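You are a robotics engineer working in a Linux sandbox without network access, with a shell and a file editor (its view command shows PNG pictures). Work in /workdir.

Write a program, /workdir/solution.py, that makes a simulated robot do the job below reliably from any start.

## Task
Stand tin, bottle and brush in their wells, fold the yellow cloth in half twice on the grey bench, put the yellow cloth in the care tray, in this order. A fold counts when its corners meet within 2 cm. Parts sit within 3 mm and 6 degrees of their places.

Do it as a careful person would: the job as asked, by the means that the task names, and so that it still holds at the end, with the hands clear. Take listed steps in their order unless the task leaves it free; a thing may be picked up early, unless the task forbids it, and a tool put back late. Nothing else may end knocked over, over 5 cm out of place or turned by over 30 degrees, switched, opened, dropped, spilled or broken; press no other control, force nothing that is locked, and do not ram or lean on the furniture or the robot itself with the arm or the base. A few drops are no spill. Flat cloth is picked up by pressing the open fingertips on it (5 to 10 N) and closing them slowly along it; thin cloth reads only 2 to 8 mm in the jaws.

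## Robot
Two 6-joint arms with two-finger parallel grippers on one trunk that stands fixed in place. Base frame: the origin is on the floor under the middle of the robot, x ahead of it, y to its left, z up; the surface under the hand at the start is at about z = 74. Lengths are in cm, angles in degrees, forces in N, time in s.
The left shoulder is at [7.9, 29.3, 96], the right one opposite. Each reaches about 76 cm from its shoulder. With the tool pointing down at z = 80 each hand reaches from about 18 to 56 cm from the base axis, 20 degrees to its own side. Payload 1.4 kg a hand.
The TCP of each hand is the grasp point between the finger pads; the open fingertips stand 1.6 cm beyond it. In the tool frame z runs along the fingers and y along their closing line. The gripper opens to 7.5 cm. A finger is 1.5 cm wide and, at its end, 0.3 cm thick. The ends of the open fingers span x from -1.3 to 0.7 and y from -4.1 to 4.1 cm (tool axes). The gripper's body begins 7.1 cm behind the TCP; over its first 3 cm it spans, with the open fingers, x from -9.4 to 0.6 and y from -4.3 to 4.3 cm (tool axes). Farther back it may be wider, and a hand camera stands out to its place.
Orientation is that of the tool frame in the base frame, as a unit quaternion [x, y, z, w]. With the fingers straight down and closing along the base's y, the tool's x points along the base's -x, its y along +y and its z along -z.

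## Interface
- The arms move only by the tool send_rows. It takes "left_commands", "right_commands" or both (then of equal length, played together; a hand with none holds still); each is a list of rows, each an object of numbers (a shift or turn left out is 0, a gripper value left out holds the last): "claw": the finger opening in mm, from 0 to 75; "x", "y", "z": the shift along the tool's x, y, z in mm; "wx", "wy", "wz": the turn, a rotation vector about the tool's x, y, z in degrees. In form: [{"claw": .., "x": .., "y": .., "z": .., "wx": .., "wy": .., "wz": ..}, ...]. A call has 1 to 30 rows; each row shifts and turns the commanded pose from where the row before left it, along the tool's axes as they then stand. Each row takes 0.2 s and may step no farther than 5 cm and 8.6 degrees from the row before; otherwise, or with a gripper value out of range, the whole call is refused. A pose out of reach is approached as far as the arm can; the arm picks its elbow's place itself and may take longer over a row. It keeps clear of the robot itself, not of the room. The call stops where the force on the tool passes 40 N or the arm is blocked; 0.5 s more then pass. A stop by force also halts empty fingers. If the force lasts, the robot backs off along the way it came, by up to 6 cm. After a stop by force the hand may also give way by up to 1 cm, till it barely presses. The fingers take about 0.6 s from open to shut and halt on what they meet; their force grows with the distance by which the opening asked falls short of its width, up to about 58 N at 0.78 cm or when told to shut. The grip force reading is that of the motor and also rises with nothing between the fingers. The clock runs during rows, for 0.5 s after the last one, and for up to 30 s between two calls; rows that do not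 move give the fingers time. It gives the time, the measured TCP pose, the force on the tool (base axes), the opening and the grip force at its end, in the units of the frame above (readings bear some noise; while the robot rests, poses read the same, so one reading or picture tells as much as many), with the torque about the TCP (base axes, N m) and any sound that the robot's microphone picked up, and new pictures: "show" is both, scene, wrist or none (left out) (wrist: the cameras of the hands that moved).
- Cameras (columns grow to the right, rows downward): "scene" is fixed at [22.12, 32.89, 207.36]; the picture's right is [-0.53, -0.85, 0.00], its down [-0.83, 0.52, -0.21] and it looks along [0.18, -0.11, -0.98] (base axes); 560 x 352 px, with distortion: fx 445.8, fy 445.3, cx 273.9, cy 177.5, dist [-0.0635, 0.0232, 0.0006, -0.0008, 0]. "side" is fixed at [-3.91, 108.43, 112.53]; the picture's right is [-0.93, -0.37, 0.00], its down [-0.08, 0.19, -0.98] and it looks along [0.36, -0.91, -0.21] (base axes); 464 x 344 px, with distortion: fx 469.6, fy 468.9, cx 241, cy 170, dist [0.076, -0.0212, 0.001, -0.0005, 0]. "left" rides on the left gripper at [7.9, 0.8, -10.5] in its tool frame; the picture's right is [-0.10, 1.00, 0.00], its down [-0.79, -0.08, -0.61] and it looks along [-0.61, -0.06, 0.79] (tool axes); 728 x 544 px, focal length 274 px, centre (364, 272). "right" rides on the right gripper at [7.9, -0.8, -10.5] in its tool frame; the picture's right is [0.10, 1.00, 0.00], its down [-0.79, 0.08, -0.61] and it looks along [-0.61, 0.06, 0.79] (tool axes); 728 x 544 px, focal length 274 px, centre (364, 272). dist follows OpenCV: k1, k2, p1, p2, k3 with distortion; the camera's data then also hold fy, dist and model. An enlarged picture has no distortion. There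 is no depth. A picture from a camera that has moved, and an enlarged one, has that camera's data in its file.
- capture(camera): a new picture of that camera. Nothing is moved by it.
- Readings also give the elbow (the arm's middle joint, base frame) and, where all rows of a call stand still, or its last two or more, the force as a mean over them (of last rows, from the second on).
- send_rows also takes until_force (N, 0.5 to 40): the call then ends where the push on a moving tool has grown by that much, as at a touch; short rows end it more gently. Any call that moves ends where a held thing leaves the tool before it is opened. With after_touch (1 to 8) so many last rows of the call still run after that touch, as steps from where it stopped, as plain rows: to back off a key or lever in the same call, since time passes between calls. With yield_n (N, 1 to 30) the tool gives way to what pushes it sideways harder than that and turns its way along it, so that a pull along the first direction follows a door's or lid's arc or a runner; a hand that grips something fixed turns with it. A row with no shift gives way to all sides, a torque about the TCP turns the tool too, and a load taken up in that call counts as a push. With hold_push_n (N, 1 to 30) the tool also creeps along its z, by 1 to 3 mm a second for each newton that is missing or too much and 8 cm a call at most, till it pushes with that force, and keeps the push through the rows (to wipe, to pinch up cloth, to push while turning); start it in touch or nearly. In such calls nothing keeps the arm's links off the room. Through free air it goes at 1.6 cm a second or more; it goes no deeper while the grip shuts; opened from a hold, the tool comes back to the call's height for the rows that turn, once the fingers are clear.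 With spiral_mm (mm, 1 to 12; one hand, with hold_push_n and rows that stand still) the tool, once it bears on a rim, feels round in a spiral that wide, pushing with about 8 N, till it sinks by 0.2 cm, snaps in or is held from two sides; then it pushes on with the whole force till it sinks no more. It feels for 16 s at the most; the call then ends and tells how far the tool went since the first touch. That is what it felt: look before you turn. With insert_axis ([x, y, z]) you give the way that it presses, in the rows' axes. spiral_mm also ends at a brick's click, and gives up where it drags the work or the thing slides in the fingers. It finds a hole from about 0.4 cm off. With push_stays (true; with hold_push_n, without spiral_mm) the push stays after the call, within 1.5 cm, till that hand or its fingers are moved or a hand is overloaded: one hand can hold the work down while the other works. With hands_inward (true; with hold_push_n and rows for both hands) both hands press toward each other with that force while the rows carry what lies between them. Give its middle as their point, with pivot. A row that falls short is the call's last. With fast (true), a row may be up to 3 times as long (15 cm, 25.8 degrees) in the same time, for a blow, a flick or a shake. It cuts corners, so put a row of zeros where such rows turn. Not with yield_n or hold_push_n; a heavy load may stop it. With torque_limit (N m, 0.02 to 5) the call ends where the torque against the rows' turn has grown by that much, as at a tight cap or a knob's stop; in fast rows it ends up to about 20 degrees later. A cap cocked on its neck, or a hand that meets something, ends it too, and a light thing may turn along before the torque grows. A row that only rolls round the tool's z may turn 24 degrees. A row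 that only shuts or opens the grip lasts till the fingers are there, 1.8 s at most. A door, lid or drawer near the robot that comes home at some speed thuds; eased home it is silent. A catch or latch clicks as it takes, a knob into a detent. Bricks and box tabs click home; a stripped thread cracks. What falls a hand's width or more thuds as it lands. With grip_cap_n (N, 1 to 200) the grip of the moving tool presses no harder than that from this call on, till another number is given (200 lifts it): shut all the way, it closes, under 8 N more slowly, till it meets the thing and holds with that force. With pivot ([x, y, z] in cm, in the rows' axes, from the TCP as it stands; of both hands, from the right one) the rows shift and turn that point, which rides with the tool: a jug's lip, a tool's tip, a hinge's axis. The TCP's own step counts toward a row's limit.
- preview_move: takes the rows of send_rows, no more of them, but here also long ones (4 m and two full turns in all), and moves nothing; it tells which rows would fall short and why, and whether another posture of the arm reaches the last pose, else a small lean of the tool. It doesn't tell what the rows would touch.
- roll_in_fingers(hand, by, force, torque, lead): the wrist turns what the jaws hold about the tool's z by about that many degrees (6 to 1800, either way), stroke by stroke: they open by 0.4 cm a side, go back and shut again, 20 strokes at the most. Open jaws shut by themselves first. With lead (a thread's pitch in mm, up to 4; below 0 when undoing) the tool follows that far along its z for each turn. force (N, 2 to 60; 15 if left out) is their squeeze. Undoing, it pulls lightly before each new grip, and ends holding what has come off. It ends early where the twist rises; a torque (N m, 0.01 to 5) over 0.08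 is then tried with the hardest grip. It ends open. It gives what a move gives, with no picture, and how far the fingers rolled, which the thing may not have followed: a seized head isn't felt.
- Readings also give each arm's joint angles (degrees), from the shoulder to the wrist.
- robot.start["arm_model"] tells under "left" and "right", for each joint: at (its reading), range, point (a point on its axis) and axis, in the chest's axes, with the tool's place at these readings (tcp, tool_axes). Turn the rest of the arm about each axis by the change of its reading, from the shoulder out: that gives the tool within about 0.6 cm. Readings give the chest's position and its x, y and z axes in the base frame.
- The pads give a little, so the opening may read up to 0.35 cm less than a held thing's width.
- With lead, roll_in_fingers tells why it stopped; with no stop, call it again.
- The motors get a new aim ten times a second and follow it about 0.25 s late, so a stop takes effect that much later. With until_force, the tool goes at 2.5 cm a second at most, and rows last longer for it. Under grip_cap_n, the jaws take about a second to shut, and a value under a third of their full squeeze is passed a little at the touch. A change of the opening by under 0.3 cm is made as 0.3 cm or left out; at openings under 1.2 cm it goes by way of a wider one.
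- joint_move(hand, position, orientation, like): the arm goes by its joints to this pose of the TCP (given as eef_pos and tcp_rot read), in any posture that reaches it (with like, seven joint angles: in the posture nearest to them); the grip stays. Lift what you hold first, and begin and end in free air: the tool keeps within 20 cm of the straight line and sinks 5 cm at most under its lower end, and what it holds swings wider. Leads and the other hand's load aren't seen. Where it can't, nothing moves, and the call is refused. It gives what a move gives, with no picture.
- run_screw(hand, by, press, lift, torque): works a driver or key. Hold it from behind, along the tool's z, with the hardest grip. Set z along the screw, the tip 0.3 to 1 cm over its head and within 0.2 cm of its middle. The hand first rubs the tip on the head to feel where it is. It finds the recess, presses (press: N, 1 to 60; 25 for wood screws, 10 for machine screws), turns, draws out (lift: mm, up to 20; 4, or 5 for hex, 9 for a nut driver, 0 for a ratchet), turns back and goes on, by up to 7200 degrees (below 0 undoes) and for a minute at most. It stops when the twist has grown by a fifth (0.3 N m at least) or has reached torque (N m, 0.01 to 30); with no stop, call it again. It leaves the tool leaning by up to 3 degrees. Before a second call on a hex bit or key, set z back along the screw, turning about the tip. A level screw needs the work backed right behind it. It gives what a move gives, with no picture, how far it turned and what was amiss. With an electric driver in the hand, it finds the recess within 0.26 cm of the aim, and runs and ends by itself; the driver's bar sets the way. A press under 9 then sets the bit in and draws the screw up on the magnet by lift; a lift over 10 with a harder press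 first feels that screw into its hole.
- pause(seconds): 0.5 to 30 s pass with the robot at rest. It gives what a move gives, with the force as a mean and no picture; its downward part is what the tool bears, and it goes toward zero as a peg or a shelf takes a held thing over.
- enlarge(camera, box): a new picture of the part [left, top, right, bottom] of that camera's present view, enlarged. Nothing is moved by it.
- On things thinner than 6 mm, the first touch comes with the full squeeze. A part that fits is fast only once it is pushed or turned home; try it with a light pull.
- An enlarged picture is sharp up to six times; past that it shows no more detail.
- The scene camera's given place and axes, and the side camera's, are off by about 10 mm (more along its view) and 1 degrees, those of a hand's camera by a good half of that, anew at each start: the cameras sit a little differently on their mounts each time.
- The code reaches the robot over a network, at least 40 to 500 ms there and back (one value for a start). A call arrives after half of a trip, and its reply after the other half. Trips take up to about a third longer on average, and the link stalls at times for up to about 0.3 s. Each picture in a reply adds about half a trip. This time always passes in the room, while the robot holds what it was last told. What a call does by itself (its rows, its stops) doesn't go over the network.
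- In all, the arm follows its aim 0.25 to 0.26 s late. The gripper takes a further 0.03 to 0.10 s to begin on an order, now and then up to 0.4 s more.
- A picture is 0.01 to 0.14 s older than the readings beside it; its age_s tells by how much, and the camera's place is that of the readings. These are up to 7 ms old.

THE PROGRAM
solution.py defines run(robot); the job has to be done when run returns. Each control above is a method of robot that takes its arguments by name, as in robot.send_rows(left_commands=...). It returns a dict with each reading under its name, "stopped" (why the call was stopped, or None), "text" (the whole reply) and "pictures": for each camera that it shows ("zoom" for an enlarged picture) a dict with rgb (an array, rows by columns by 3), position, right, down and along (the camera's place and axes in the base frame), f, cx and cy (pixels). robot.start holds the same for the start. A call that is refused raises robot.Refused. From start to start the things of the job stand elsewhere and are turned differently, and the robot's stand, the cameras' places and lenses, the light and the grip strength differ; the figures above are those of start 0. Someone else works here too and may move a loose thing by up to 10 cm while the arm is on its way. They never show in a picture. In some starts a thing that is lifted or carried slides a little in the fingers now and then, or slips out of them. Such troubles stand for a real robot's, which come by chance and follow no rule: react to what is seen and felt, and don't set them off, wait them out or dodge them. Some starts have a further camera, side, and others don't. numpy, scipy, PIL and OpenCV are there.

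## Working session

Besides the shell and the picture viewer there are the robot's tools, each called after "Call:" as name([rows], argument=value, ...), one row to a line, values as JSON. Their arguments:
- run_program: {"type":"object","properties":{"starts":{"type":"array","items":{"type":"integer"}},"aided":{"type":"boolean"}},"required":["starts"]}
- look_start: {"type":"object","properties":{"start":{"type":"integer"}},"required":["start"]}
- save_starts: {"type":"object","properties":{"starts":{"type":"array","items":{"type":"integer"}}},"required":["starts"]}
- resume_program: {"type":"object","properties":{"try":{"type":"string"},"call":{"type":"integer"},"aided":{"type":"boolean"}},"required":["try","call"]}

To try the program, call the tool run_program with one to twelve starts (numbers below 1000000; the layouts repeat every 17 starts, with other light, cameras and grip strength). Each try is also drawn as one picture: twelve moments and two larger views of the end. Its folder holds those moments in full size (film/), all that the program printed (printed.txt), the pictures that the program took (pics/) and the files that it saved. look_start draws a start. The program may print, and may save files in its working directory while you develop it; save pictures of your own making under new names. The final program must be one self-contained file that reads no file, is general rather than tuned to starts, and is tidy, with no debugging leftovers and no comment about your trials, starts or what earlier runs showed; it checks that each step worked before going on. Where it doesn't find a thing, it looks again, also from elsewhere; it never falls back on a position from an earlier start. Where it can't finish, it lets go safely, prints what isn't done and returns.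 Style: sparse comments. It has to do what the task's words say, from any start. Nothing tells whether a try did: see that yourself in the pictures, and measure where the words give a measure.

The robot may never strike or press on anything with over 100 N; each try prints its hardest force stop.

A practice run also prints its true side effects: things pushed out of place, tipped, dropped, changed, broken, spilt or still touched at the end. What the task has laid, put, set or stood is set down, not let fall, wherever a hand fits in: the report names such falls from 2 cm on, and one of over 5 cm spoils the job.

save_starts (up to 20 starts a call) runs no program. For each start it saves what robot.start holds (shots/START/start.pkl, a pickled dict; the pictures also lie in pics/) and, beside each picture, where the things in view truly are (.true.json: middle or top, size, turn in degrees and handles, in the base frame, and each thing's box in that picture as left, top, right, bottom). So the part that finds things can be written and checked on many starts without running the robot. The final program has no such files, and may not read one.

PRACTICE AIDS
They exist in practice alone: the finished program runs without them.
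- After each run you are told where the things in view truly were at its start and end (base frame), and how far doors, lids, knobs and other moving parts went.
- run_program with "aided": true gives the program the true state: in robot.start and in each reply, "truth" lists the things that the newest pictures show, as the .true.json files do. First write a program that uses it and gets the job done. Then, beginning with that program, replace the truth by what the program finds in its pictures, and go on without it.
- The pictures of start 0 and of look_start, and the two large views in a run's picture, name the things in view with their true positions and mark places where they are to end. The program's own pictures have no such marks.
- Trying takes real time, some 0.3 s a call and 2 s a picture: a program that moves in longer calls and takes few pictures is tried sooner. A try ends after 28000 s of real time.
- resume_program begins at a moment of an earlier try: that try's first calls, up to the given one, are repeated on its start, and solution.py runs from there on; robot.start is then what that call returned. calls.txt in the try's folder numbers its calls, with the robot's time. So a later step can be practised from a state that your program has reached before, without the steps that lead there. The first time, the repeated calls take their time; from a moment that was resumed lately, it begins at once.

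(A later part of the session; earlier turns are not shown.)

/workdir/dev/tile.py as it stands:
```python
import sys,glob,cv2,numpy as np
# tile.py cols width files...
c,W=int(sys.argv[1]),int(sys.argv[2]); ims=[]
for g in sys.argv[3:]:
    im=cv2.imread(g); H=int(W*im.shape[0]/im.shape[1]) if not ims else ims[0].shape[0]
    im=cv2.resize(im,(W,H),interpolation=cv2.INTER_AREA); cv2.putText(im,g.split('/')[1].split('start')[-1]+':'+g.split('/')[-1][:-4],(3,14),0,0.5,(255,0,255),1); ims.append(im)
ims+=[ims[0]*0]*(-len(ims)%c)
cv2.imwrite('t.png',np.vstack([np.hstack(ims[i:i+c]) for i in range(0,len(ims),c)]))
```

View /workdir/t.png

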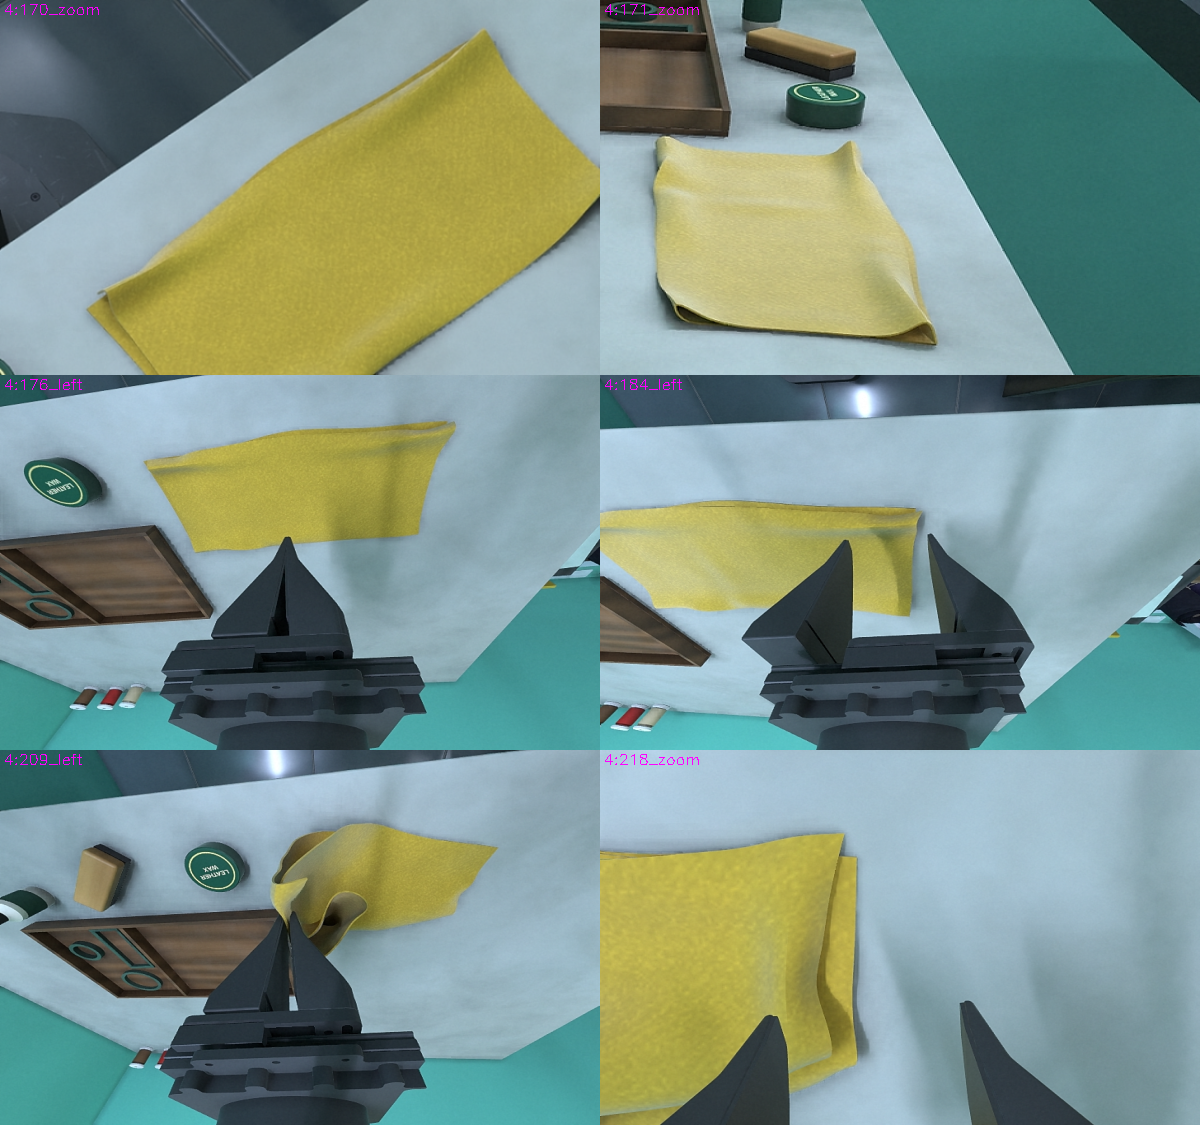

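```bash
cd /workdir && sed -n 1455,1580p runs/038_start8/solution.py; ls -d runs/038* runs/039* runs/032*; ls runs/038_start8/pics/*.png | xargs -n1 basename | tr '\n' ' '; grep -v '^  #' runs/038_start8/dbg.txt | cut -c1-220 | tail -12
```

```text
# ---------------------------------------------------------------- the second fold

END_INSET, END_DEPTH, END_RISE, END_FORCE, FLAP, SLANT = 2.8, 3.7, 0.3, 12, 3.2, 30


def slanted(point, way, slant, lean=0.0):
    """The fingertips at a point, closing along a way and slanting toward it."""
    return tip_pose(point, turn(slant * np.cross(way, UP)) @ pointing(bearing(way) + 90, lean))


def take_edge(rig, arm, sheet, inset, depth, rise, force):
    """Pinches up all layers of a sheet's right side, this far from its near corner. Returns whether they are held."""
    corner, inward, along = sheet.corners[1], -sheet.right, sheet.far
    for look in (True, False):
        pose = scoop_pose(arm, corner + inset * along, inward, bearing(along), depth, rise, range(0, 41, 5))
        if look:
            hover(rig, {arm: pose}, 4, depth + 0.7)
            rig.settle([arm], 0.2, 0.7, 2)
            view = rig.look(arm)
            seen = cloth_corner(view, corner, -unit(inward + along), 3, 0.3) if inset < 5 else None
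            corner = corner if seen is None else seen
            point = corner + inset * along
            side = fit_side(cloth_outline(view, 0.3), point - 4 * along, point + 4 * along, 2)
            if side:
                corner = corner + crossing(side, (point, inward)) - point
    press = Press(rig, {arm: pose}, force)
    press.shut({arm: inward})
    press.rise(3)
    return arm.opening > CLOTH_HELD


def lay_in_four(rig, strip, crease):
    """Pulls the held right end until the strip's middle is at this y, and lays it on the left end."""
    arm, right, half = rig.left, strip.right, strip.length / 2

    def follow(point, path, **options):
        poses = [slanted(point + out * right + height * UP, right, slant) for out, height, slant in path]
        rig.move({arm: [carried(arm, pose[:3, :3], tip_of(pose)) for pose in poses]}, **options)

    pull = max(strip.middle[1] - crease, 0)
    corner = strip.corners[0] + pull * right
    end = corner + END_INSET * strip.far + FLAP * right
    if pull > 0:
        follow(end, [(2 * half - 2 * FLAP - pull - 1, 6, 0), (2 * half - 2 * FLAP - 3.5, 8, 0)], step=1.2, rest=2)
    for stop, radius in (((12, 9.5, 10), 6), ((4.5, 6.5, 20), 3)):
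        follow(end, [stop], step=1.2)
        view, far = rig.look(arm), np.cross(UP, right)
        seen = cloth_corner(view, corner, -unit(right + far), radius, 0.3)
        corner = corner if seen is None else seen
        side = fit_side(cloth_outline(view, 0.3), corner + 0.5 * far, corner + 14 * far, 1.5)
        right = np.cross(side[1], UP) if side and radius > 3 else right
        end = corner + END_INSET * np.cross(UP, right) + FLAP * right
    if seen is None:
        raise Unfinished("the strip's left end was not seen")
    follow(end, [(1.5, 3.8, SLANT), (0.3, 2.2, SLANT), (0, 1.2, SLANT)], step=0.8)
    rig.settle([arm], 0.15, 1.0, 2)
    let_end_go(rig, arm, right)
    return corner + half / 2 * right + strip.width / 2 * np.cross(UP, right), right


def let_end_go(rig, arm, way):
    """Lifts the upper finger off the held end, and draws the lower one out from under it."""
    pose = arm.as_true(arm.goal, arm.errors)
    upward = pose[:3, 1] * np.sign(pose[:3, 1] @ way)
    openings = [1.3, 2, 2.7, 3.4, 4.1, 4.5, 4.5, 4.5, 4.5]
    rig.play({arm: [arm.aim_for(shifted(pose, opening / 2 * upward)) for opening in openings]}, {arm: openings})
    UNHOOKED(rig)
    rig.move({arm: [shifted(pose, 2.25 * upward - out * way + height * UP) for out, height in ((4.5, 0.8), (6, 7))]}, step=0.6)


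def UNHOOKED(rig):
    pass


def fold_again(rig, middle, size, crease):
    """Folds the strip so that its crease lies near this y. Returns the stack's middle and its crease's side."""
    park(rig, rig.right)
    for attempt in range(4):
        strip = see_sheet(rig, rig.left, middle, size, size / 2, 4.0)
        if take_edge(rig, rig.left, strip, END_INSET, END_DEPTH, END_RISE, END_FORCE):
            return lay_in_four(rig, strip, crease)
        middle = strip.middle
    raise Unfinished("the cloth could not be folded a second time")


# ---------------------------------------------------------------- laying the cloth in the tray

LIFT, CREASE_DEPTH, CREASE_RISE, CREASE_FORCE = 7, 3.4, 1.0, 9


def lay_in_tray(rig, middle, right, size):
    arm = rig.right
    park(rig, rig.left)
    for attempt in range(3):
        stack = see_sheet(rig, arm, middle, size / 2, size / 2, ahead=bearing(right) + 90)
        if take_edge(rig, arm, stack, stack.width / 2, CREASE_DEPTH, CREASE_RISE, CREASE_FORCE):
            break
    else:
        raise Unfinished("the folded cloth could not be picked up")
    way, drop = -rig.tray[:3, 1], stack.length - 1.5
    rotation = turn([0, 0, bearing(way) - bearing(stack.right)]) @ arm.pose[:3, :3]
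    start = apply(rig.tray, np.r_[CLOTH_BAY, TRAY_FLOOR]) - stack.length / 2 * way
    rig.move({arm: [raised(arm, shifted(arm.pose, 1.0 * way), LIFT)]}, step=1.2, rest=0)
    path = [(-3, LIFT), (drop / 2, LIFT), (drop - 2, 4), (drop, 1.8)]
    rig.move({arm: [carried(arm, rotation, start + out * way + height * UP) for out, height in path]}, step=1.2)
    rig.settle([arm], 0.2, 1.0, 2)
    rig.grip([arm], [1.5, 3, 4, 4])
    rig.move({arm: [raised(arm, shifted(arm.pose, 0.5 * way), 14)]}, step=1.2)


def left_rim(rig):
    return apply(rig.tray, rectangle(TRAY_HALF, 2)[0] @ np.eye(3)[:2])[:, 1].max()


def do_cloth(rig):
    x = max(find_edge(rig, on_bench([27, 22]), -AHEAD, 12, -70)[0] + 5, 30)
    middle, size = fold_once(rig, on_bench([x, max(left_rim(rig) + 4.5, -3) + 15]))
    middle, right = fold_again(rig, middle, size, max(left_rim(rig) + 4.5, -2))
    lay_in_tray(rig, middle, right, size)
# ---- development aids
import pickle as _pk, time as _time
np.set_printoptions(precision=2, suppress=True, linewidth=220)
_T0 = _time.time()
def LOG(*a):
    with open('dbg.txt', 'a') as f: print(*a, file=f)
runs/032_start1
runs/032_start11
runs/032_start2
runs/032_start3
runs/032_start4
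runs/032_start6
runs/032_start8
runs/032_start9
runs/038_start8
runs/039_start0
runs/039_start1
runs/039_start10
runs/039_start11
runs/039_start2
runs/039_start3
runs/039_start4
runs/039_start5
runs/039_start6
runs/039_start7
runs/039_start8
runs/039_start9
101_zoom.png 108_left.png 114_left.png 134_zoom.png 138_left.png 140_left.png 145_zoom.png 147_zoom.png 150_zoom.png 151_zoom.png 157_right.png 164_right.png 179_zoom.png 188_zoom.png resumed, off by [-0.01  0.03 -0.01  0.    0.   -0.02]
CLOTH_CORNER [(2, [-0.1, 0.1], [0.1]), (1, [-0.7, -0.3], [0.8])]
TAKE_EDGE (True, 0.42, 'from tip', [1.5, -1.0, 3.6, 1.0, -2.1, 2.1])
CLOTH_CORNER [(3, [-0.2, -0.0], [0.1]), (0, [0.1, 0.4], [0.2])]
CLOTH_CORNER [(0, [0.0, 0.1], [0.2]), (3, [-0.3, -0.2], [0.1])]
DOWN2 ('TL,TR,BR', [0.2, -0.4, 0.3, 3.9, 1.6, 3.2, 4.5, 0.4, 2.0], 'max 5.3') tip [3.5, 2.5, 1.1] dir -93
UNHOOKED ('TL,TR,BR', [0.3, -0.3, 0.1, 3.1, 0.5, 4.6, 4.0, -0.1, 3.5], 'max 5.5')
LAY_IN_FOUR (('TL,TR,BR', [0.2, -0.3, 0.1, -0.2, 0.6, 2.7, 2.1, 0.3, 3.3], 'max 3.8'), 'crease 1.3 wanted -0.3')
TAKE_EDGE (True, 0.75, ('TL,TR,BR', [0.2, -0.3, 0.1, -0.1, 0.7, 2.7, 2.8, 0.8, 3.2], 'max 4.3'))
LAY_IN_TRAY (('TL,TR,BR', [-0.3, -1.8, 0.8, -0.4, 0.1, 2.2, 2.9, -1.0, 2.7], 'max 3.8'), 'at', [-5.1, 15.8, 1.6])
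```

```bash
cd /workdir && python3 dev/tile.py 3 430 runs/038_start8/pics/{134_zoom,140_left,145_zoom,147_zoom,150_zoom,151_zoom,157_right,179_zoom,188_zoom}.png; for s in 1 2 3 4 6 8 9 11; do echo == $s; grep -E '^(OVER|TAKE2|GAPS2|UNF)' runs/032_start$s/dbg.txt | sed -e 's/[][(),{}:]//g' | cut -c1-200; done
```

```text
== 1
OVER wanted 23.5 got 23.3 dir -101 held 2.4 0.5 2.5 0.  pairs 0.1 -0.2 0.4 -0.6 0.7 0.6 0.1 -0.1 0.5 -0.5 0.6 0.6
TAKE2 w 3.78 under -1.5 -4.5 0.5 -1.7 -4.5 0.0 shut -2.4 -4.7 0.5 -2.5 -4.5 -0.2 flap 2.76 2.62 None
GAPS2 held 1.1 1.0 1.6 0.0 -0.2 1.4 free 0.9 -0.1 0.4 1.4 -0.7 0.1 max 2.3
== 2
OVER wanted 24.7 got 22.3 dir -76 held 0.1 0.1 0.2 0.1 pairs 0.0 -0.5 0.1 -0.6 0.9 0.8 -0.1 -0.7 0.0 -0.6 1.0 0.8
TAKE2 w 0.17 under -1.9 -7.4 0.1 -1.8 -6.6 0.1 shut -1.6 -7.1 0.1 -1.6 -6.7 0.1 flap 1.85 1.85 None
GAPS2 held -0.8 1.0 1.5 -16.4 -3.6 0.1 free -0.5 -0.3 0.7 0.1 -1.3 0.1 max 16.7
== 3
OVER wanted 20.8 got 20.3 dir -99 held  2.9  0.5  3.  -0.1 pairs 0.2 -0.2 0.5 -0.5 0.6 0.8 0.1 -0.2 0.6 -0.5 0.6 0.8
TAKE2 w 0.25 under -2.5 -2.6 0.5 -2.6 -2.4 -0.1 shut -1.3 -3.2 2.7 -1.6 -2.1 1.5 flap 2.17 1.65 None
GAPS2 held 1.2 -0.9 1.1 0.5 0.1 0.8 free 0.9 -0.4 0.1 1.1 0.1 0.1 max 1.4
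== 4
OVER wanted 25.6 got 22.8 dir -68 held 0.7 0.2 0.5 0.1 pairs 0.1 0.0 0.3 -0.4 0.8 0.3 -0.2 0.1 0.1 -0.5 0.7 0.2
TAKE2 w 0.23 under -2.5 -4.5 0.2 -2.4 -4.5 0.1 shut -1.7 -4.0 0.2 -1.5 -3.7 0.9 flap 1.79 1.54 None
GAPS2 held 0.1 -1.4 1.6 -0.9 -0.3 1.6 free -0.1 -0.9 0.2 -0.1 -0.7 0.1 max 1.7
== 6
OVER wanted 24.7 got 20.1 dir -72 held -2.3  0.1 -1.6  0.8 pairs 0.1 -0.2 0.4 -0.4 0.8 0.4 0.2 -1.6 -0.7 -0.5 0.7 0.4
TAKE2 w 0.0 under 1.3 -3.3 0.1 1.1 -1.7 0.8 shut 1.0 -3.2 0.1 0.8 -1.5 0.8 flap 1.5 0.9 None
GAPS2 held -29.3 -0.9 0.2 -29.6 0.4 0.5 free -0.3 -1.5 0.1 0.0 -1.1 0.1 max 29.7
== 8
OVER wanted 24.7 got 17.5 dir -73 held -4.7  0.5 -4.6  0.1 pairs 0.1 -0.3 0.4 -0.5 0.9 0.8 0.0 -0.2 0.4 -0.5 0.9 0.8
TAKE2 w 0.0 under 2.8 -7.1 0.5 2.7 -6.9 0.1 shut 3.2 -6.6 0.5 3.2 -6.4 0.1 flap 3.23 3.23 None
GAPS2 held -30.0 -0.1 0.5 -30.1 0.2 0.1 free -0.6 -0.2 0.8 -0.1 -1.0 0.1 max 30.0
== 9
OVER wanted 16.0 got 15.5 dir -92 held  2.8  0.5  3.  -0.3 pairs 0.3 -0.4 0.4 -0.5 0.3 0.4 0.2 -0.4 0.8 -0.5 0.4 0.4
TAKE2 w 0.25 under -2.5 -2.8 0.8 -2.7 -2.3 1.1 shut -2.7 -3.3 1.4 -2.3 -2.5 2.2 flap 2.76 2.76 None
GAPS2 held 0.5 -1.2 0.9 -0.0 0.2 0.8 free -0.2 -1.8 0.1 0.3 -1.1 0.1 max 2.1
== 11
OVER wanted 23.5 got 21.3 dir -86 held 0.9 0.4 1.6 0.1 pairs 0.5 -1.3 0.5 -0.3 0.2 0.6 0.5 -1.7 0.3 -0.4 0.2 0.5
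TAKE2 w 4.69 under -1.5 -7.8 0.4 -2.0 -6.2 0.1 shut -3.8 -7.9 0.3 -4.2 -6.2 0.0 flap 4.13 4.43 None
GAPS2 held -0.4 -0.5 4.6 0.4 -0.7 2.9 free 19.6 -3.0 0.6 19.5 -3.3 0.1 max 20.6
```

View /workdir/t.png

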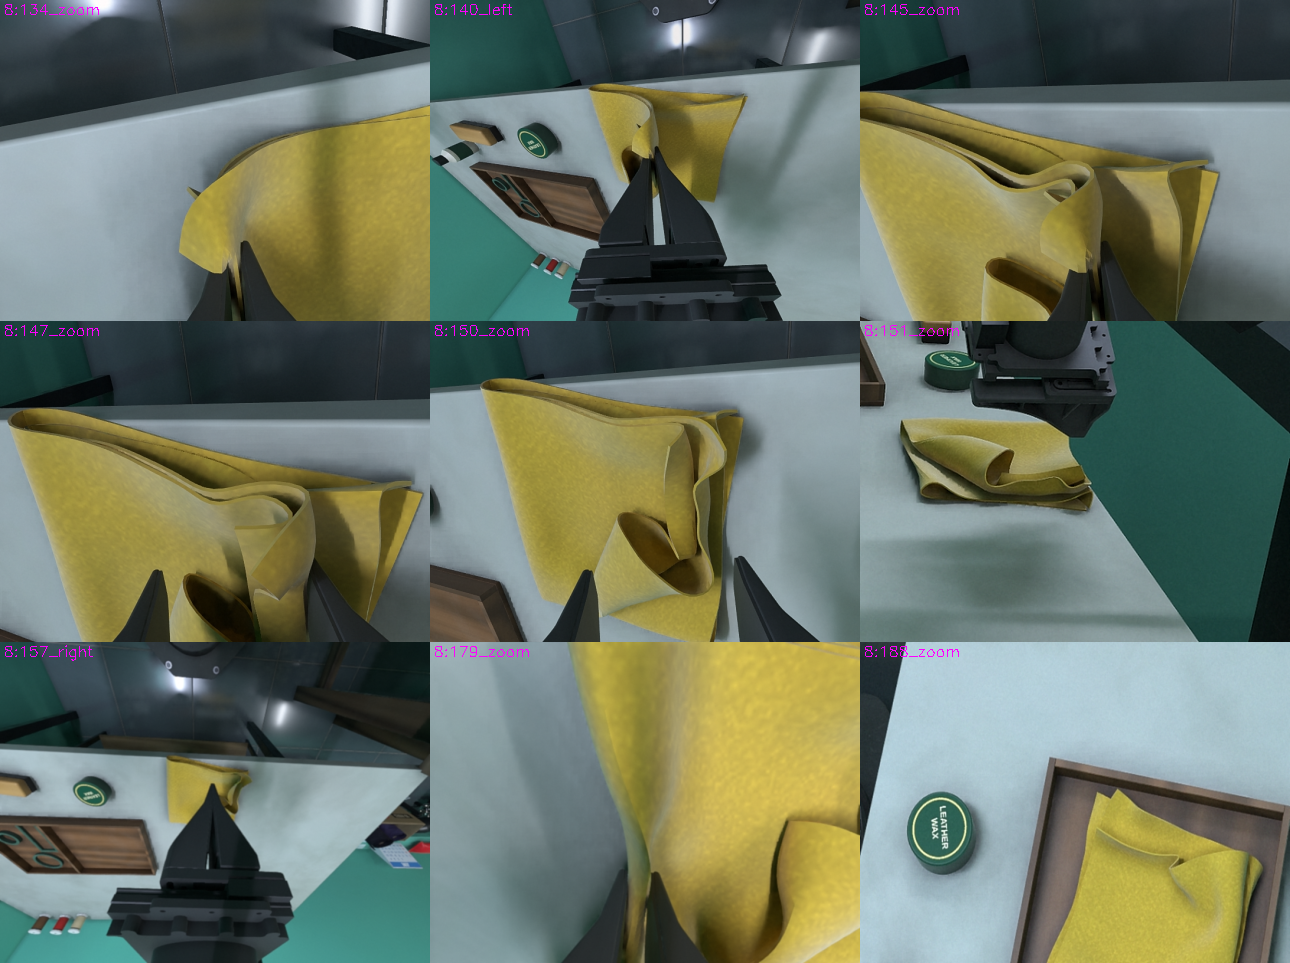

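```bash
cd /workdir && ls -d runs/03[3-7]* | tr '\n' ' '; sed -n '/the second fold/,$p' bak/src_e/i_folding.py; for d in runs/03[45]_*; do echo == $d; grep -v '^  #' $d/dbg.txt | grep -vE '^(sight|CLOTH_CORNER|FIND_CLOTH|TAKE_CORN)' | sed -e 's/[][(),{}:]//g' | tr -d "'" | cut -c1-130 | tail -9; done
```

```text
runs/033_start1 runs/033_start14 runs/033_start3 runs/033_start4 runs/033_start6 runs/033_start9 runs/034_start1 runs/034_start13 runs/034_start14 runs/034_start3 runs/034_start4 runs/034_start6 runs/034_start8 runs/034_start9 runs/035_start0 runs/035_start1 runs/035_start13 runs/035_start14 runs/035_start16 runs/035_start2 runs/035_start3 runs/035_start4 runs/035_start6 runs/035_start7 runs/035_start8 runs/035_start9 runs/036_start0 runs/036_start1 runs/036_start10 runs/036_start11 runs/036_start2 runs/036_start3 runs/036_start4 runs/036_start5 runs/036_start6 runs/036_start7 runs/036_start8 runs/036_start9 runs/037_start8 # ---------------------------------------------------------------- the second fold

OVERHANG, END_INSET, FLAP, SLANT = 2.5, 5.5, 1.6, 45
DRAG_FORCE, DRAG_LEAN, PULL, SKEW, CREASE_INSET, CREASE_DEPTH = 5, 0, True, 12, 2.2, 3.4


def slanted(point, way, slant, lean):
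    """The fingertips at a point, closing along a way and slanting toward it."""
    return tip_pose(point, turn(slant * np.cross(way, UP)) @ pointing(bearing(way) + 90, lean))


def take_crease(rig, arm, point, inward, yaw, thickness):
    """Pinches up all layers at this point of a crease. Returns the hand's pose, or None."""
    pose = scoop_pose(arm, point, inward, yaw, CREASE_DEPTH, thickness, range(0, 36, 5))
    hover(rig, {arm: pose}, 4, CREASE_DEPTH + 0.7)
    rig.settle([arm], 0.2, 0.7, 2)
    along = np.cross(UP, inward)
    side = fit_side(cloth_outline(rig.look(arm), 0.7), point - 8 * along, point + 8 * along, 2)
    if side:
        pose = shifted(pose, crossing(side, (point, inward)) - point)
    press = Press(rig, {arm: pose}, 7)
    press.shut({arm: inward})
    press.rise(2.5)
    if arm.opening > CLOTH_HELD:
        return press.poses[arm]
    rig.grip([arm], [2, 4, 4])
    return None


def pull_to_edge(rig, strip, edge):
    """Pulls the strip by its crease until its left end stands out over the bench's edge."""
    arm, right, corner = rig.left, strip.right, strip.corners[0]
    pose = take_crease(rig, arm, strip.corners[3] + CREASE_INSET * right, -strip.far, bearing(right), 0.15)
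    if pose is None:
        return strip.middle, right
    point, rotation = on_bench(tip_of(pose)), turn([0, 0, -bearing(right)]) @ pose[:3, :3]
    for step in range(10):
        far = np.cross(UP, right)
        view = rig.look(arm)
        side = fit_side(cloth_outline(view, 0.3), corner + 2 * right, corner + 24 * right, 4)
        right = side[1] if side else right
        seen = cloth_corner(view, corner, -unit(right + far), 4, 0.3)
        corner = corner if seen is None else seen
        side = bench_edge(view, edge - 14 * AHEAD, edge + 14 * AHEAD, 2.5) if point[1] > edge[1] - 7 else None
        edge = side[0] if side else edge
        missing = edge[1] + OVERHANG - (corner + END_INSET * np.cross(UP, right))[1]
        if missing < 0.4:
            break
        # The strip swings in behind the pull; going outward as well turns it back.
        ahead = min(missing, 7)
        shift = ahead * LEFT + np.clip((bearing(right) + 90 + 1.2 * ahead - SKEW) / 2.5, 0, 0.7 * ahead) * AHEAD
        point, corner = point + shift, corner + shift
        rig.move({arm: [carried(arm, turn([0, 0, bearing(right)]) @ rotation, point + 2 * UP)]}, step=1.0)
    rig.move({arm: [shifted(arm.pose, -1.0 * UP)]})
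    rig.grip([arm], [1.5, 3, 4, 4])
    rig.move({arm: [raised(arm, arm.pose, 8)]}, step=1.2)
    return corner + strip.length / 2 * right + strip.width / 2 * np.cross(UP, right), right


def drag(rig, point, way, distance):
    """Drags the strip under the fingertips, their straight backs leading."""
    arm = rig.left
    yaw = max(bearing(-way), arm.toward(point + distance * way) - 100) if way[1] > 0 else 0
    pose = carried(arm, pointing(yaw, DRAG_LEAN), on_bench(point, 0.3))
    hover(rig, {arm: pose}, 3, 0)
    press, count = Press(rig, {arm: pose}, DRAG_FORCE), int(distance / 4.2) + 1
    for step in range(count):
        press.adjust(0.0)
        press.glide({arm: distance / count * way}, (0.2, 0.4, 0.6, 0.8, 1, 1))
    press.rise(3)


def bring_to_edge(rig, middle, size, edge):
    """Brings the strip's left end out over the bench's edge. Returns the strip and that edge."""
    arm, x, length, right = rig.left, middle[0], None, -LEFT
    for stroke in range(12):
        strip = see_sheet(rig, arm, middle, size, size / 2, 4.0, bearing(right) + 90)
        if strip.corners[0, 1] > edge[1] - 4:
            side = bench_edge(rig.look(arm), edge - 14 * AHEAD, edge + 14 * AHEAD, 3)
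            edge = side[0] if side else edge
        # An end that droops is out of sight; the other end then tells where it is.
        length = strip.length if length is None else length
        end = strip.corners[0] + END_INSET * strip.far
        missing = OVERHANG + edge[1] - end[1] - max(length - strip.length - 0.7, 0) * (not PULL)
        if -0.7 < missing < 0.7 or PULL and missing < 0.7:
            return strip, (edge, AHEAD)
        if PULL and missing > 4:
            middle, right = pull_to_edge(rig, strip, edge)
        else:
            way = np.sign(missing) * unit(LEFT + np.clip((x - strip.middle[0]) / 10, -0.15, 0.15) * (not PULL) * AHEAD)
            distance = min(abs(missing), 12) * (1 if missing > 0 else 2) + 0.3
            drag(rig, strip.middle + 4 * way, way, distance)
            middle = strip.middle + 0.7 * distance * way
    raise Unfinished("the cloth could not be brought to the bench's edge")


def take_end(rig, strip, edge):
    """Grips both layers of the strip's end where it stands out. Returns the hand's lean and inset, or None."""
    arm, way = rig.left, strip.right
    root = crossing(edge, (strip.corners[0] + END_INSET * strip.far, way))
    overhang = (root - strip.corners[0]) @ way

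    def under(out, height, opening=7.2):
        """The pose with the lower fingertip this far out from the bench's edge and this high."""
        upward = way * np.cos(np.radians(slant)) + UP * np.sin(np.radians(slant))
        return slanted(root - out * way + height * UP + opening / 2 * upward, way, slant, lean)

    for slant, lean in [(slant, lean) for slant in range(SLANT, 24, -5) for lean in range(0, 26, 5)]:
        if all(arm.reaches(under(*stop), 0.5) for stop in ((overhang + 1, 2.5), (overhang + 1, -2), (1, 0.5, 0))):
            break
    else:
        raise Unfinished("the bench's edge is out of reach")
    rig.move({arm: [under(overhang - 2, 9), under(overhang + 1, 2.5)]}, opening=7.2)
    rig.settle([arm], 0.2, 0.7, 2)
    corner = cloth_corner(rig.look(arm), strip.corners[0], -unit(way + strip.far), 3, 0.4)
    if corner is not None:
        root = root + (corner - strip.corners[0]) @ strip.far * strip.far
    deep, out = min(1.8, 7.2 * np.sin(np.radians(slant)) - 1.5), max(overhang - FLAP - 0.4, 0.5)
    rig.move({arm: [under(overhang + 1, -deep), under(out + 0.5, -deep)]}, step=1.2, rest=1)
    rig.move({arm: [under(out + 0.5, -0.3), under(out, 0.5)]}, step=0.6)
    openings = list(np.arange(6.6, 1.2, -0.6)) + [0] * 4
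    rig.play({arm: [arm.aim_for(under(out, 0.5, max(opening, 0.3))) for opening in openings]}, {arm: openings})
    if CLOTH_HELD < arm.opening < 0.6:
        return lean
    rig.grip([arm], [2, 4, 6, 7.2, 7.2])
    rig.move({arm: [under(overhang + 2, 0), under(overhang + 2, 6)]}, step=1.0)
    return None


def lay_in_four(rig, strip, lean, place, way):
    """Lets the strip hang, lays its lower half from this place along a way, and brings the held half back."""
    arm, drop, slant = rig.left, strip.length - FLAP, 40

    def follow(point, way, path, **options):
        poses = [slanted(point + out * way + height * UP, way, slant, lean) for out, height, slant in path]
        rig.move({arm: [carried(arm, pose[:3, :3], tip_of(pose)) for pose in poses]}, **options)

    follow(on_bench(tip_of(arm.pose)), strip.right, [(1.5, 5, 30), (7, 15, 15), (17, 25, 0)], step=1.2, rest=0)
    follow(place, way, [(-11, drop + 3, 0)], step=1.5, rest=6)
    # Dragging the free end a little way draws its corners out flat.
    follow(place, way, [(-8.5, drop - 0.2, 0), (-3, drop - 4, 0), (3, drop - 6, 0), (11, drop - 6, 0)], step=1.2, rest=0)
    far, end, seen = np.cross(UP, way), place + FLAP * way, False
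    for stop, radius in (((15, drop - 13.5, 0), 8), ((8, 9.5, 15), 5), ((4, 6, 30), 3)):
        follow(end, way, [stop], step=1.0)
        view = rig.look(arm)
        corner = cloth_corner(view, end - END_INSET * far - FLAP * way, -unit(way + far), radius, 0.4)
        if corner is not None:
            side = fit_side(cloth_outline(view, 0.4), corner + 0.5 * far, corner + 14 * far, 1.5)
            far = side[1] if side and radius > 3 else far
            way, seen = np.cross(far, UP), True
            end = corner + END_INSET * far + FLAP * way
    if not seen:
        raise Unfinished("the strip's free end was not seen")
    follow(end, way, [(2, 4, slant), (0.4, 2.2, slant), (0, 1.2, slant)], step=0.8)
    rig.settle([arm], 0.15, 1.0, 2)
    let_end_go(rig, end + 1.2 * UP, way, slant, lean)
    return end + 5.5 * way + (strip.width / 2 - END_INSET) * far, way


def let_end_go(rig, point, way, slant, lean):
    """Lifts the upper finger off the held end, and draws the lower one out from under it."""
    arm, upward = rig.left, way * np.cos(np.radians(slant)) + UP * np.sin(np.radians(slant))
    openings = [1.3, 2, 2.7, 3.4, 4.1, 4.5, 4.5]
    rig.play({arm: [arm.aim_for(slanted(point + opening / 2 * upward, way, slant, lean)) for opening in openings]},
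             {arm: openings})
    rig.move({arm: [slanted(point + 2.25 * upward - out * way + height * UP, way, slant, lean)
                    for out, height in ((4.5, 0.5), (6, 6))]}, step=0.6)


def fold_again(rig, middle, size, place, way):
    """Folds the strip so that its ends meet at this place. Returns the stack's middle and way."""
    park(rig, rig.right)
    edge = find_edge(rig, on_bench([middle[0], 52]), LEFT, 14, 0)
    for attempt in range(4):
        strip, side = bring_to_edge(rig, middle, size, edge)
        lean = take_end(rig, strip, side)
        if lean is not None:
            return lay_in_four(rig, strip, lean, place, way)
        middle = strip.middle
    raise Unfinished("the cloth could not be folded a second time")


# ---------------------------------------------------------------- laying the cloth in the tray

LIFT = 17


def lay_in_tray(rig, middle, way, size):
    arm = rig.right
    park(rig, rig.left)
    for attempt in range(3):
        stack = see_sheet(rig, arm, middle, size / 2, size / 2, ahead=bearing(way) + 90)
        pose = take_crease(rig, arm, stack.corners[1:3].mean(0), -stack.right, bearing(stack.far), 0.6)
        if pose is not None:
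            break
    else:
        raise Unfinished("the folded cloth could not be picked up")
    way, drop = -rig.tray[:3, 1], stack.length - 1.5
    rotation = turn([0, 0, bearing(way) - bearing(stack.right)]) @ pose[:3, :3]
    start = apply(rig.tray, np.r_[CLOTH_BAY, TRAY_FLOOR]) - stack.length / 2 * way
    if LIFT > 12:
        rig.move({arm: [raised(arm, shifted(pose, -out * stack.right), height) for out, height in ((3, 9), (9, drop + 4))]}, step=1.2, rest=0)
        path = [(-2.5, drop + 4), (-2.5, drop + 1), (0, drop - 0.3), (3.5, drop - 2.2), (drop - 2.5, 4.5), (drop, 1.8)]
    else:
        path = [(-3, LIFT), (drop / 2, LIFT), (drop - 2, 4), (drop, 1.8)]
    rig.move({arm: [carried(arm, rotation, start + out * way + height * UP) for out, height in path]}, step=1.2)
    rig.settle([arm], 0.2, 1.0, 2)
    rig.grip([arm], [1.5, 3, 4, 4])
    rig.move({arm: [raised(arm, shifted(arm.pose, 0.5 * way), 14)]}, step=1.2)


def do_cloth(rig):
    x = max(find_edge(rig, on_bench([27, 22]), -AHEAD, 12, -70)[0] + 3.5, 30)
    rim = apply(rig.tray, rectangle(TRAY_HALF, 2)[0] @ np.eye(3)[:2])[:, 1].max()
    # The first fold lies as far to the left as the right arm reaches.
    foot = rig.right.foot
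    y = max(rim + 3.5, min(foot[1] + np.sqrt(max(55.5 ** 2 - (x + 15 - foot[0]) ** 2, 900)) - CORNER_INSET, 5))
    middle, size = fold_once(rig, on_bench([x, y + 15]))
    way = np.r_[heading(-80), 0]
    middle, way = fold_again(rig, middle, size, on_bench([x + END_INSET - 1, max(rim + 4.5, -2) + 15]), way)
    lay_in_tray(rig, middle, way, size)
== runs/034_start1
V 1 6.5 17 35
FIND_NEAR_EDGE -0.4
LAY_IN_TWO True -0.2 -0.5 0.2 0.7 0.4 0.5
DRAG F 5 L 0 want 24.8 seen 6.6 went 11.6 got -0.0 4.6 way 81 aside 0.7 dir -96 20
DRAG F 5 L 0 want 20.9 seen 21.4 went 21.1 got 0.7 6.7 way 81 aside 2.7 dir -110 20
DRAG F 5 L 0 want 16.4 seen 15.6 went 27.7 got 2.9 10.9 way 80 aside 3.2 dir -132 32
UNFINISHED the cloth was not seen lying as it should
== runs/034_start13
V 13 6.5 17 35
FIND_NEAR_EDGE -1.4
UNFINISHED the cloth is out of the left arms reach
== runs/034_start14
V 14 4.5 8 30
FIND_NEAR_EDGE -0.5
LAY_IN_TWO True -0.6 -0.6 0.2 1.0 -0.0 0.5
DRAG F 5 L 0 want 22.9 seen 7.8 went 12.9 got 0.4 5.2 way 78 aside 0.9 dir -96 16
DRAG F 5 L 0 want 18.0 seen 3.5 went 12.8 got 0.2 5.8 way 83 aside 2.9 dir -106 18
DRAG F 5 L 0 want 13.6 seen 7.7 went 12.3 got 0.8 5.2 way 81 aside 3.1 dir -116 16
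DRAG F 5 L 0 want 9.9 seen 8.6 went 20.4 got 1.2 7.0 way 82 aside 3.4 dir -124 27
UNFINISHED the cloth was not seen lying as it should
== runs/034_start3
V 3 6.5 8 40
FIND_NEAR_EDGE -1.1
LAY_IN_TWO True -0.5 -0.5 0.3 1.0 0.2 0.6
DRAG F 5 L 0 want 21.5 seen 7.6 went 12.6 got 0.6 4.7 way 80 aside 1.8 dir -100 19
DRAG F 5 L 0 want 17.7 seen 7.2 went 12.6 got 0.4 4.5 way 85 aside 3.1 dir -108 20
DRAG F 5 L 0 want 14.7 seen 14.7 went 15.7 got 1.6 7.1 way 81 aside 3.2 dir -115 23
UNFINISHED the cloth was not seen lying as it should
== runs/034_start4
V 4 4.5 17 35
FIND_NEAR_EDGE -2.0
LAY_IN_TWO True -0.4 -0.6 0.1 0.9 0.3 0.7
DRAG F 5 L 0 want 21.5 seen 7.1 went 12.7 got 0.6 4.2 way 79 aside 0.8 dir -98 17
DRAG F 5 L 0 want 18.0 seen 11.1 went 17.9 got 0.4 5.9 way 86 aside 3.1 dir -112 18
DRAG F 5 L 0 want 13.5 seen 13.9 went 14.7 got 1.2 6.3 way 82 aside 3.2 dir -121 23
UNFINISHED the cloth was not seen lying as it should
== runs/034_start6
V 6 4.5 8 40
FIND_NEAR_EDGE -0.9
LAY_IN_TWO True -0.5 -0.5 0.5 0.9 0.5 0.5
DRAG F 5 L 0 want 26.4 seen 7.6 went 12.3 got 0.7 5.0 way 80 aside 1.1 dir -98 19
DRAG F 5 L 0 want 22.1 seen 11.9 went 17.1 got 0.7 7.4 way 87 aside 3.1 dir -111 19
DRAG F 5 L 0 want 16.2 seen 15.0 went 26.9 got 3.5 10.6 way 90 aside 3.4 dir -129 31
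UNFINISHED the cloth was not seen lying as it should
== runs/034_start8
DRAG F 5 L 0 want 17.2 seen 3.0 went 12.1 got -1.7 9.8 way 97 aside 0.5 dir -91 18
DRAG F 5 L 0 want 7.4 seen 7.8 went 8.4 got 0.4 3.5 way 79 aside 0.4 dir -94 14
DRAG F 5 L 0 want 4.1 seen 4.4 went 4.7 got 0.2 3.2 way 85 aside 1.7 dir -95 17
DRAG F 5 L 0 want 1.0 seen 1.2 went 1.1 got 0.1 0.8 way 90 aside 1.7 dir -94 16
BRING_TO_EDGE true over 3.8 0.3 3.8 -1.4 seen 2.3 dir -94 29.4 14.4 -0.4 -0.0 1.7 0.8 0.1 0.5
TAKE_END lean 5 w 0.26 tool 5.2 2.3 -1.5 4.1 1.3 -2.4
DOWN2 held -2.9 -1.7 0.1 -2.8 -1.0 1.8 free 2.5 1.6 0.1 -2.5 -1.6 0.1 tip -0.2 2.7 1.2 dir -77
LAY_IN_FOUR TLTRBL 0.0 -1.6 0.1 5.0 3.1 0.1 -0.2 -0.1 0.3 max 6.9
UNFINISHED the cloth was not seen lying as it should
== runs/034_start9
V 9 6.5 17 40
FIND_NEAR_EDGE -2.4
UNFINISHED a place is out of the left arms reach
== runs/035_start0
V 0 True 5 17 0 12
FIND_EDGE 1.0
UNFINISHED the cloth is out of the left arms reach
== runs/035_start1
DRAG F 5 L 0 want 6.2 went 5.3 got 0.4 3.4 way 90 dir -104 -0.8 -0.4 0.1 0.7 0.2 0.8
DRAG F 5 L 0 want 3.0 went 2.4 got -0.0 2.1 way 93 dir -105 -0.7 -0.4 0.8 0.6 0.1 0.7
DRAG F 5 L 0 want 1.8 went 1.1 got 0.0 0.8 way 92 dir -105 -0.7 0.1 1.8 0.7 0.1 0.7
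BRING_TO_EDGE true over 4.7 -0.1 4.5 -1.9 seen 3.2 dir -105 29.4 14.5 -0.7 0.1 1.8 0.7 0.1 0.7
TAKE_END lean 25 w 0.25 tool 2.7 2.3 -2.7 1.6 1.2 -3.0
DOWN2 held -1.6 1.4 0.9 -1.1 2.0 2.3 free 0.5 -0.3 0.1 -0.5 0.3 0.3 tip 1.2 4.5 1.1 dir -76
LAY_IN_FOUR TLTRBL -1.1 -0.4 0.8 1.0 -0.5 0.1 -1.1 1.0 0.1 max 2.6
TAKE_CREASE True 0.33 TLTRBL -0.6 -0.8 0.2 1.0 -0.4 0.1 -1.1 0.6 0.1 max 2.4
LAY_IN_TRAY TLTRBL -2.4 -3.8 0.7 3.6 2.3 0.7 -2.4 -2.7 0.8 max 8.6 at -6.5 10.6 0.7
== runs/035_start13
DRAG F 5 L 0 want 4.8 went 4.2 got 0.1 3.7 way 91 dir -104 -0.8 -0.5 0.5 0.7 0.1 0.6
DRAG F 5 L 0 want 1.9 went 1.3 got 0.0 1.1 way 94 dir -104 -0.9 -0.2 1.5 0.8 0.1 0.6
DRAG F 5 L 0 want 1.1 went 0.4 got -0.0 0.3 way 92 dir -104 -0.9 0.3 2.2 0.7 0.1 0.6
DRAG F 5 L 0 want 1.2 went 0.4 got -0.1 0.2 way 92 dir -104 -0.9 1.0 2.7 0.8 0.1 0.6
DRAG F 5 L 0 want 1.2 went 0.6 got -0.0 0.3 way 92 dir -104 -0.9 1.3 2.4 0.7 0.1 0.6
DRAG F 5 L 0 want 1.2 went 0.5 got 0.1 0.1 way 92 dir -106 -0.9 1.5 1.7 0.7 0.2 0.6
DRAG F 5 L 0 want 1.7 went 1.0 got -0.1 0.1 way 92 dir -106 -1.6 0.5 0.5 0.7 0.1 0.6
DRAG F 5 L 0 want 5.0 went 3.9 got -0.1 -1.0 way -88 dir -105 -1.5 -0.3 -0.3 0.7 0.1 0.6
UNFINISHED the cloth could not be brought to the benchs edge
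== runs/035_start14
V 14 True 6.5 8 -8 20
FIND_EDGE 0.9
LAY_IN_TWO True -0.5 -0.6 0.1 0.7 0.3 0.6
FIND_EDGE 1.3
TAKE_CREASE True 0.87 -0.4 0.0 0.2 0.5 0.2 0.3
PULL_TO_EDGE dir -71 seen -79 corner 26.9 1.9 -5.5 -0.5 0.0 0.4 0.3 0.5 0.3
UNFINISHED the cloth was not seen lying as it should
== runs/035_start16
FIND_EDGE 2.4
LAY_IN_TWO True 1.1 -0.4 0.5 0.7 0.6 1.3
FIND_EDGE 1.2
TAKE_CREASE True 0.22 0.7 0.0 0.3 0.7 0.5 1.3
PULL_TO_EDGE dir -83 seen -88 corner 32.0 3.0 -1.5 0.6 0.2 0.0 1.3 0.9 0.2
DRAG F 5 L 0 want 2.1 went 1.3 got -0.0 0.6 way 90 dir -83 0.8 0.6 0.1 1.3 0.9 0.2
DRAG F 5 L 0 want 1.3 went 0.8 got 0.0 -0.0 way 90 dir -84 0.8 0.7 0.1 1.4 0.9 0.2
DRAG F 5 L 0 want 2.5 went 2.0 got 0.0 0.7 way 90 dir -84 1.1 0.3 -0.2 1.4 0.9 0.2
UNFINISHED the cloth was not seen lying as it should
== runs/035_start2
V 2 True 6.5 17 -8 12
FIND_EDGE 1.4
LAY_IN_TWO True -0.5 -0.6 0.3 1.2 0.1 0.5
FIND_EDGE 0.9
TAKE_CREASE True 0.25 -1.1 -0.0 0.0 1.1 0.0 0.5
UNFINISHED a place is out of the left arms reach
== runs/035_start3
DRAG F 5 L -8 want 8.4 went 7.9 got 0.0 2.8 way 95 dir -100 -0.3 -0.3 0.2 0.9 0.3 0.8
DRAG F 5 L -8 want 5.4 went 5.2 got -0.1 2.8 way 95 dir -101 -0.3 -0.3 0.4 0.9 0.2 0.9
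DRAG F 5 L -8 want 2.6 went 2.4 got 0.1 1.9 way 95 dir -101 -0.3 0.1 1.7 0.9 0.3 0.9
BRING_TO_EDGE true over 4.5 0.2 4.4 -1.5 seen 3.6 dir -101 29.4 14.6 -0.3 0.1 1.7 0.9 0.3 0.9
TAKE_END lean 20 w 0.25 tool 4.7 2.4 -3.4 4.1 2.2 -3.5
DOWN2 held -2.0 0.4 0.6 -2.2 1.0 1.6 free 0.7 -0.2 0.1 -0.7 0.2 0.3 tip 0.9 6.2 1.1 dir -80
LAY_IN_FOUR TLTRBL -1.1 -1.2 0.1 1.3 -0.5 0.1 -1.7 0.3 0.1 max 3.1
TAKE_CREASE True 0.34 TLTRBL -0.7 -1.7 0.1 1.3 -0.4 0.1 -1.2 0.0 0.1 max 2.6
LAY_IN_TRAY TLTRBL -0.7 -2.1 0.7 1.2 0.7 0.7 -1.0 0.3 0.7 max 3.4 at -4.3 12.9 0.8
== runs/035_start4
FIND_EDGE 0.9
TAKE_CREASE True 0.82 -0.2 0.2 0.1 0.9 0.5 0.5
PULL_TO_EDGE dir -78 seen -85 corner 29.7 2.1 -0.5 -0.1 0.4 0.5 0.7 0.8 0.6
BRING_TO_EDGE true over 2.5 0.0 2.1 -0.5 seen 2.7 dir -78 28.6 14.7 -0.1 0.4 0.5 0.7 0.8 0.6
TAKE_END lean 10 w 0.24 tool 4.4 0.6 -3.1 3.9 0.6 -2.7
DOWN2 held -1.2 -0.2 2.7 -1.3 0.6 2.1 free 1.3 -0.0 0.1 -1.3 0.0 0.1 tip 0.7 4.5 1.2 dir -82
LAY_IN_FOUR TLTRBL 0.2 -0.6 0.4 2.5 0.0 0.1 -0.1 0.1 0.2 max 2.6
TAKE_CREASE True 0.36 TLTRBL 1.8 -0.3 0.5 2.4 0.3 0.1 0.6 0.3 0.4 max 2.5
LAY_IN_TRAY TLTRBL 2.8 -0.7 1.1 2.2 -0.1 0.7 1.6 0.2 1.1 max 2.9 at -6.8 14.4 0.9
== runs/035_start6
V 6 True 6.5 8 -8 20
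FIND_EDGE 1.2
LAY_IN_TWO True 0.4 -0.4 0.7 0.4 0.4 1.5
FIND_EDGE 1.0
TAKE_CREASE True 0.24 1.0 0.3 0.2 0.4 0.5 1.4
UNFINISHED a place is out of the left arms reach
== runs/035_start7
V 7 False 6.5 8 -8 20
FIND_EDGE 1.4
LAY_IN_TWO True -2.9 1.8 1.3 1.1 -0.9 4.8
FIND_EDGE 0.8
DRAG F 5 L -8 want 12.3 went 13.1 got 0.9 9.0 way 81 dir -101 -2.4 2.2 1.1 2.1 -1.0 4.1
DRAG F 5 L -8 want 12.3 went 12.8 got 1.7 6.3 way 81 dir -113 -1.8 2.7 1.1 0.4 -1.8 4.5
DRAG F 5 L -8 want 12.0 went 12.3 got 1.8 8.4 way 81 dir -121 1.0 -2.3 0.4 0.0 -3.4 3.3
UNFINISHED the cloth was not seen lying as it should
== runs/035_start8
FIND_EDGE 0.7
TAKE_CREASE True 0.24 -0.9 -0.3 0.1 0.4 0.2 0.4
PULL_TO_EDGE dir -86 seen -82 corner 45.1 3.0 -2.3 -0.7 0.8 2.6 0.5 0.3 0.4
BRING_TO_EDGE true over 3.8 0.3 3.0 -2.3 seen 1.8 dir -84 28.9 15.0 -0.7 0.8 2.6 0.5 0.3 0.4
TAKE_END lean 15 w 0.29 tool 3.2 2.1 -4.1 1.2 0.2 0.2
DOWN2 held -4.0 -1.7 3.7 -0.5 1.3 1.0 free 3.4 1.7 0.1 -3.4 -1.7 0.2 tip -0.6 2.4 1.2 dir -72
LAY_IN_FOUR TLTRBL -1.3 0.7 0.2 6.7 3.3 0.1 1.2 3.2 0.5 max 8.5
TAKE_CREASE True 0.32 TLTRBL -1.0 -0.2 0.2 5.9 4.6 0.1 0.5 3.4 0.4 max 8.3
LAY_IN_TRAY TLTRBL -0.8 -2.4 0.7 6.3 3.1 0.7 -0.0 1.3 0.7 max 9.0 at -3.9 12.7 1.0
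== runs/035_start9
FIND_EDGE 0.9
DRAG F 5 L 0 want 10.5 went 10.5 got 0.9 5.6 way 84 dir -94 -0.9 -0.5 0.1 0.8 0.2 0.7
DRAG F 5 L 0 want 4.8 went 4.3 got 0.4 2.7 way 89 dir -94 -0.9 -0.5 0.2 0.7 0.1 0.7
DRAG F 5 L 0 want 2.1 went 1.8 got 0.2 1.6 way 91 dir -95 -1.0 -0.3 1.1 0.7 0.1 0.7
DRAG F 5 L 0 want 1.4 went 1.1 got -0.1 0.8 way 92 dir -95 -1.5 0.1 1.3 0.8 0.2 0.7
DRAG F 5 L 0 want 1.5 went 1.1 got 0.1 0.4 way 92 dir -95 -1.8 0.2 1.0 0.8 0.2 0.7
DRAG F 5 L 0 want 1.7 went 1.1 got 0.0 0.4 way 92 dir -96 -2.3 1.5 2.2 0.8 0.1 0.7
DRAG F 5 L 0 want 1.5 went 1.0 got 0.0 -0.1 way 91 dir -96 -1.5 0.6 0.5 0.7 0.2 0.7
UNFINISHED the cloth was not seen lying as it should
```

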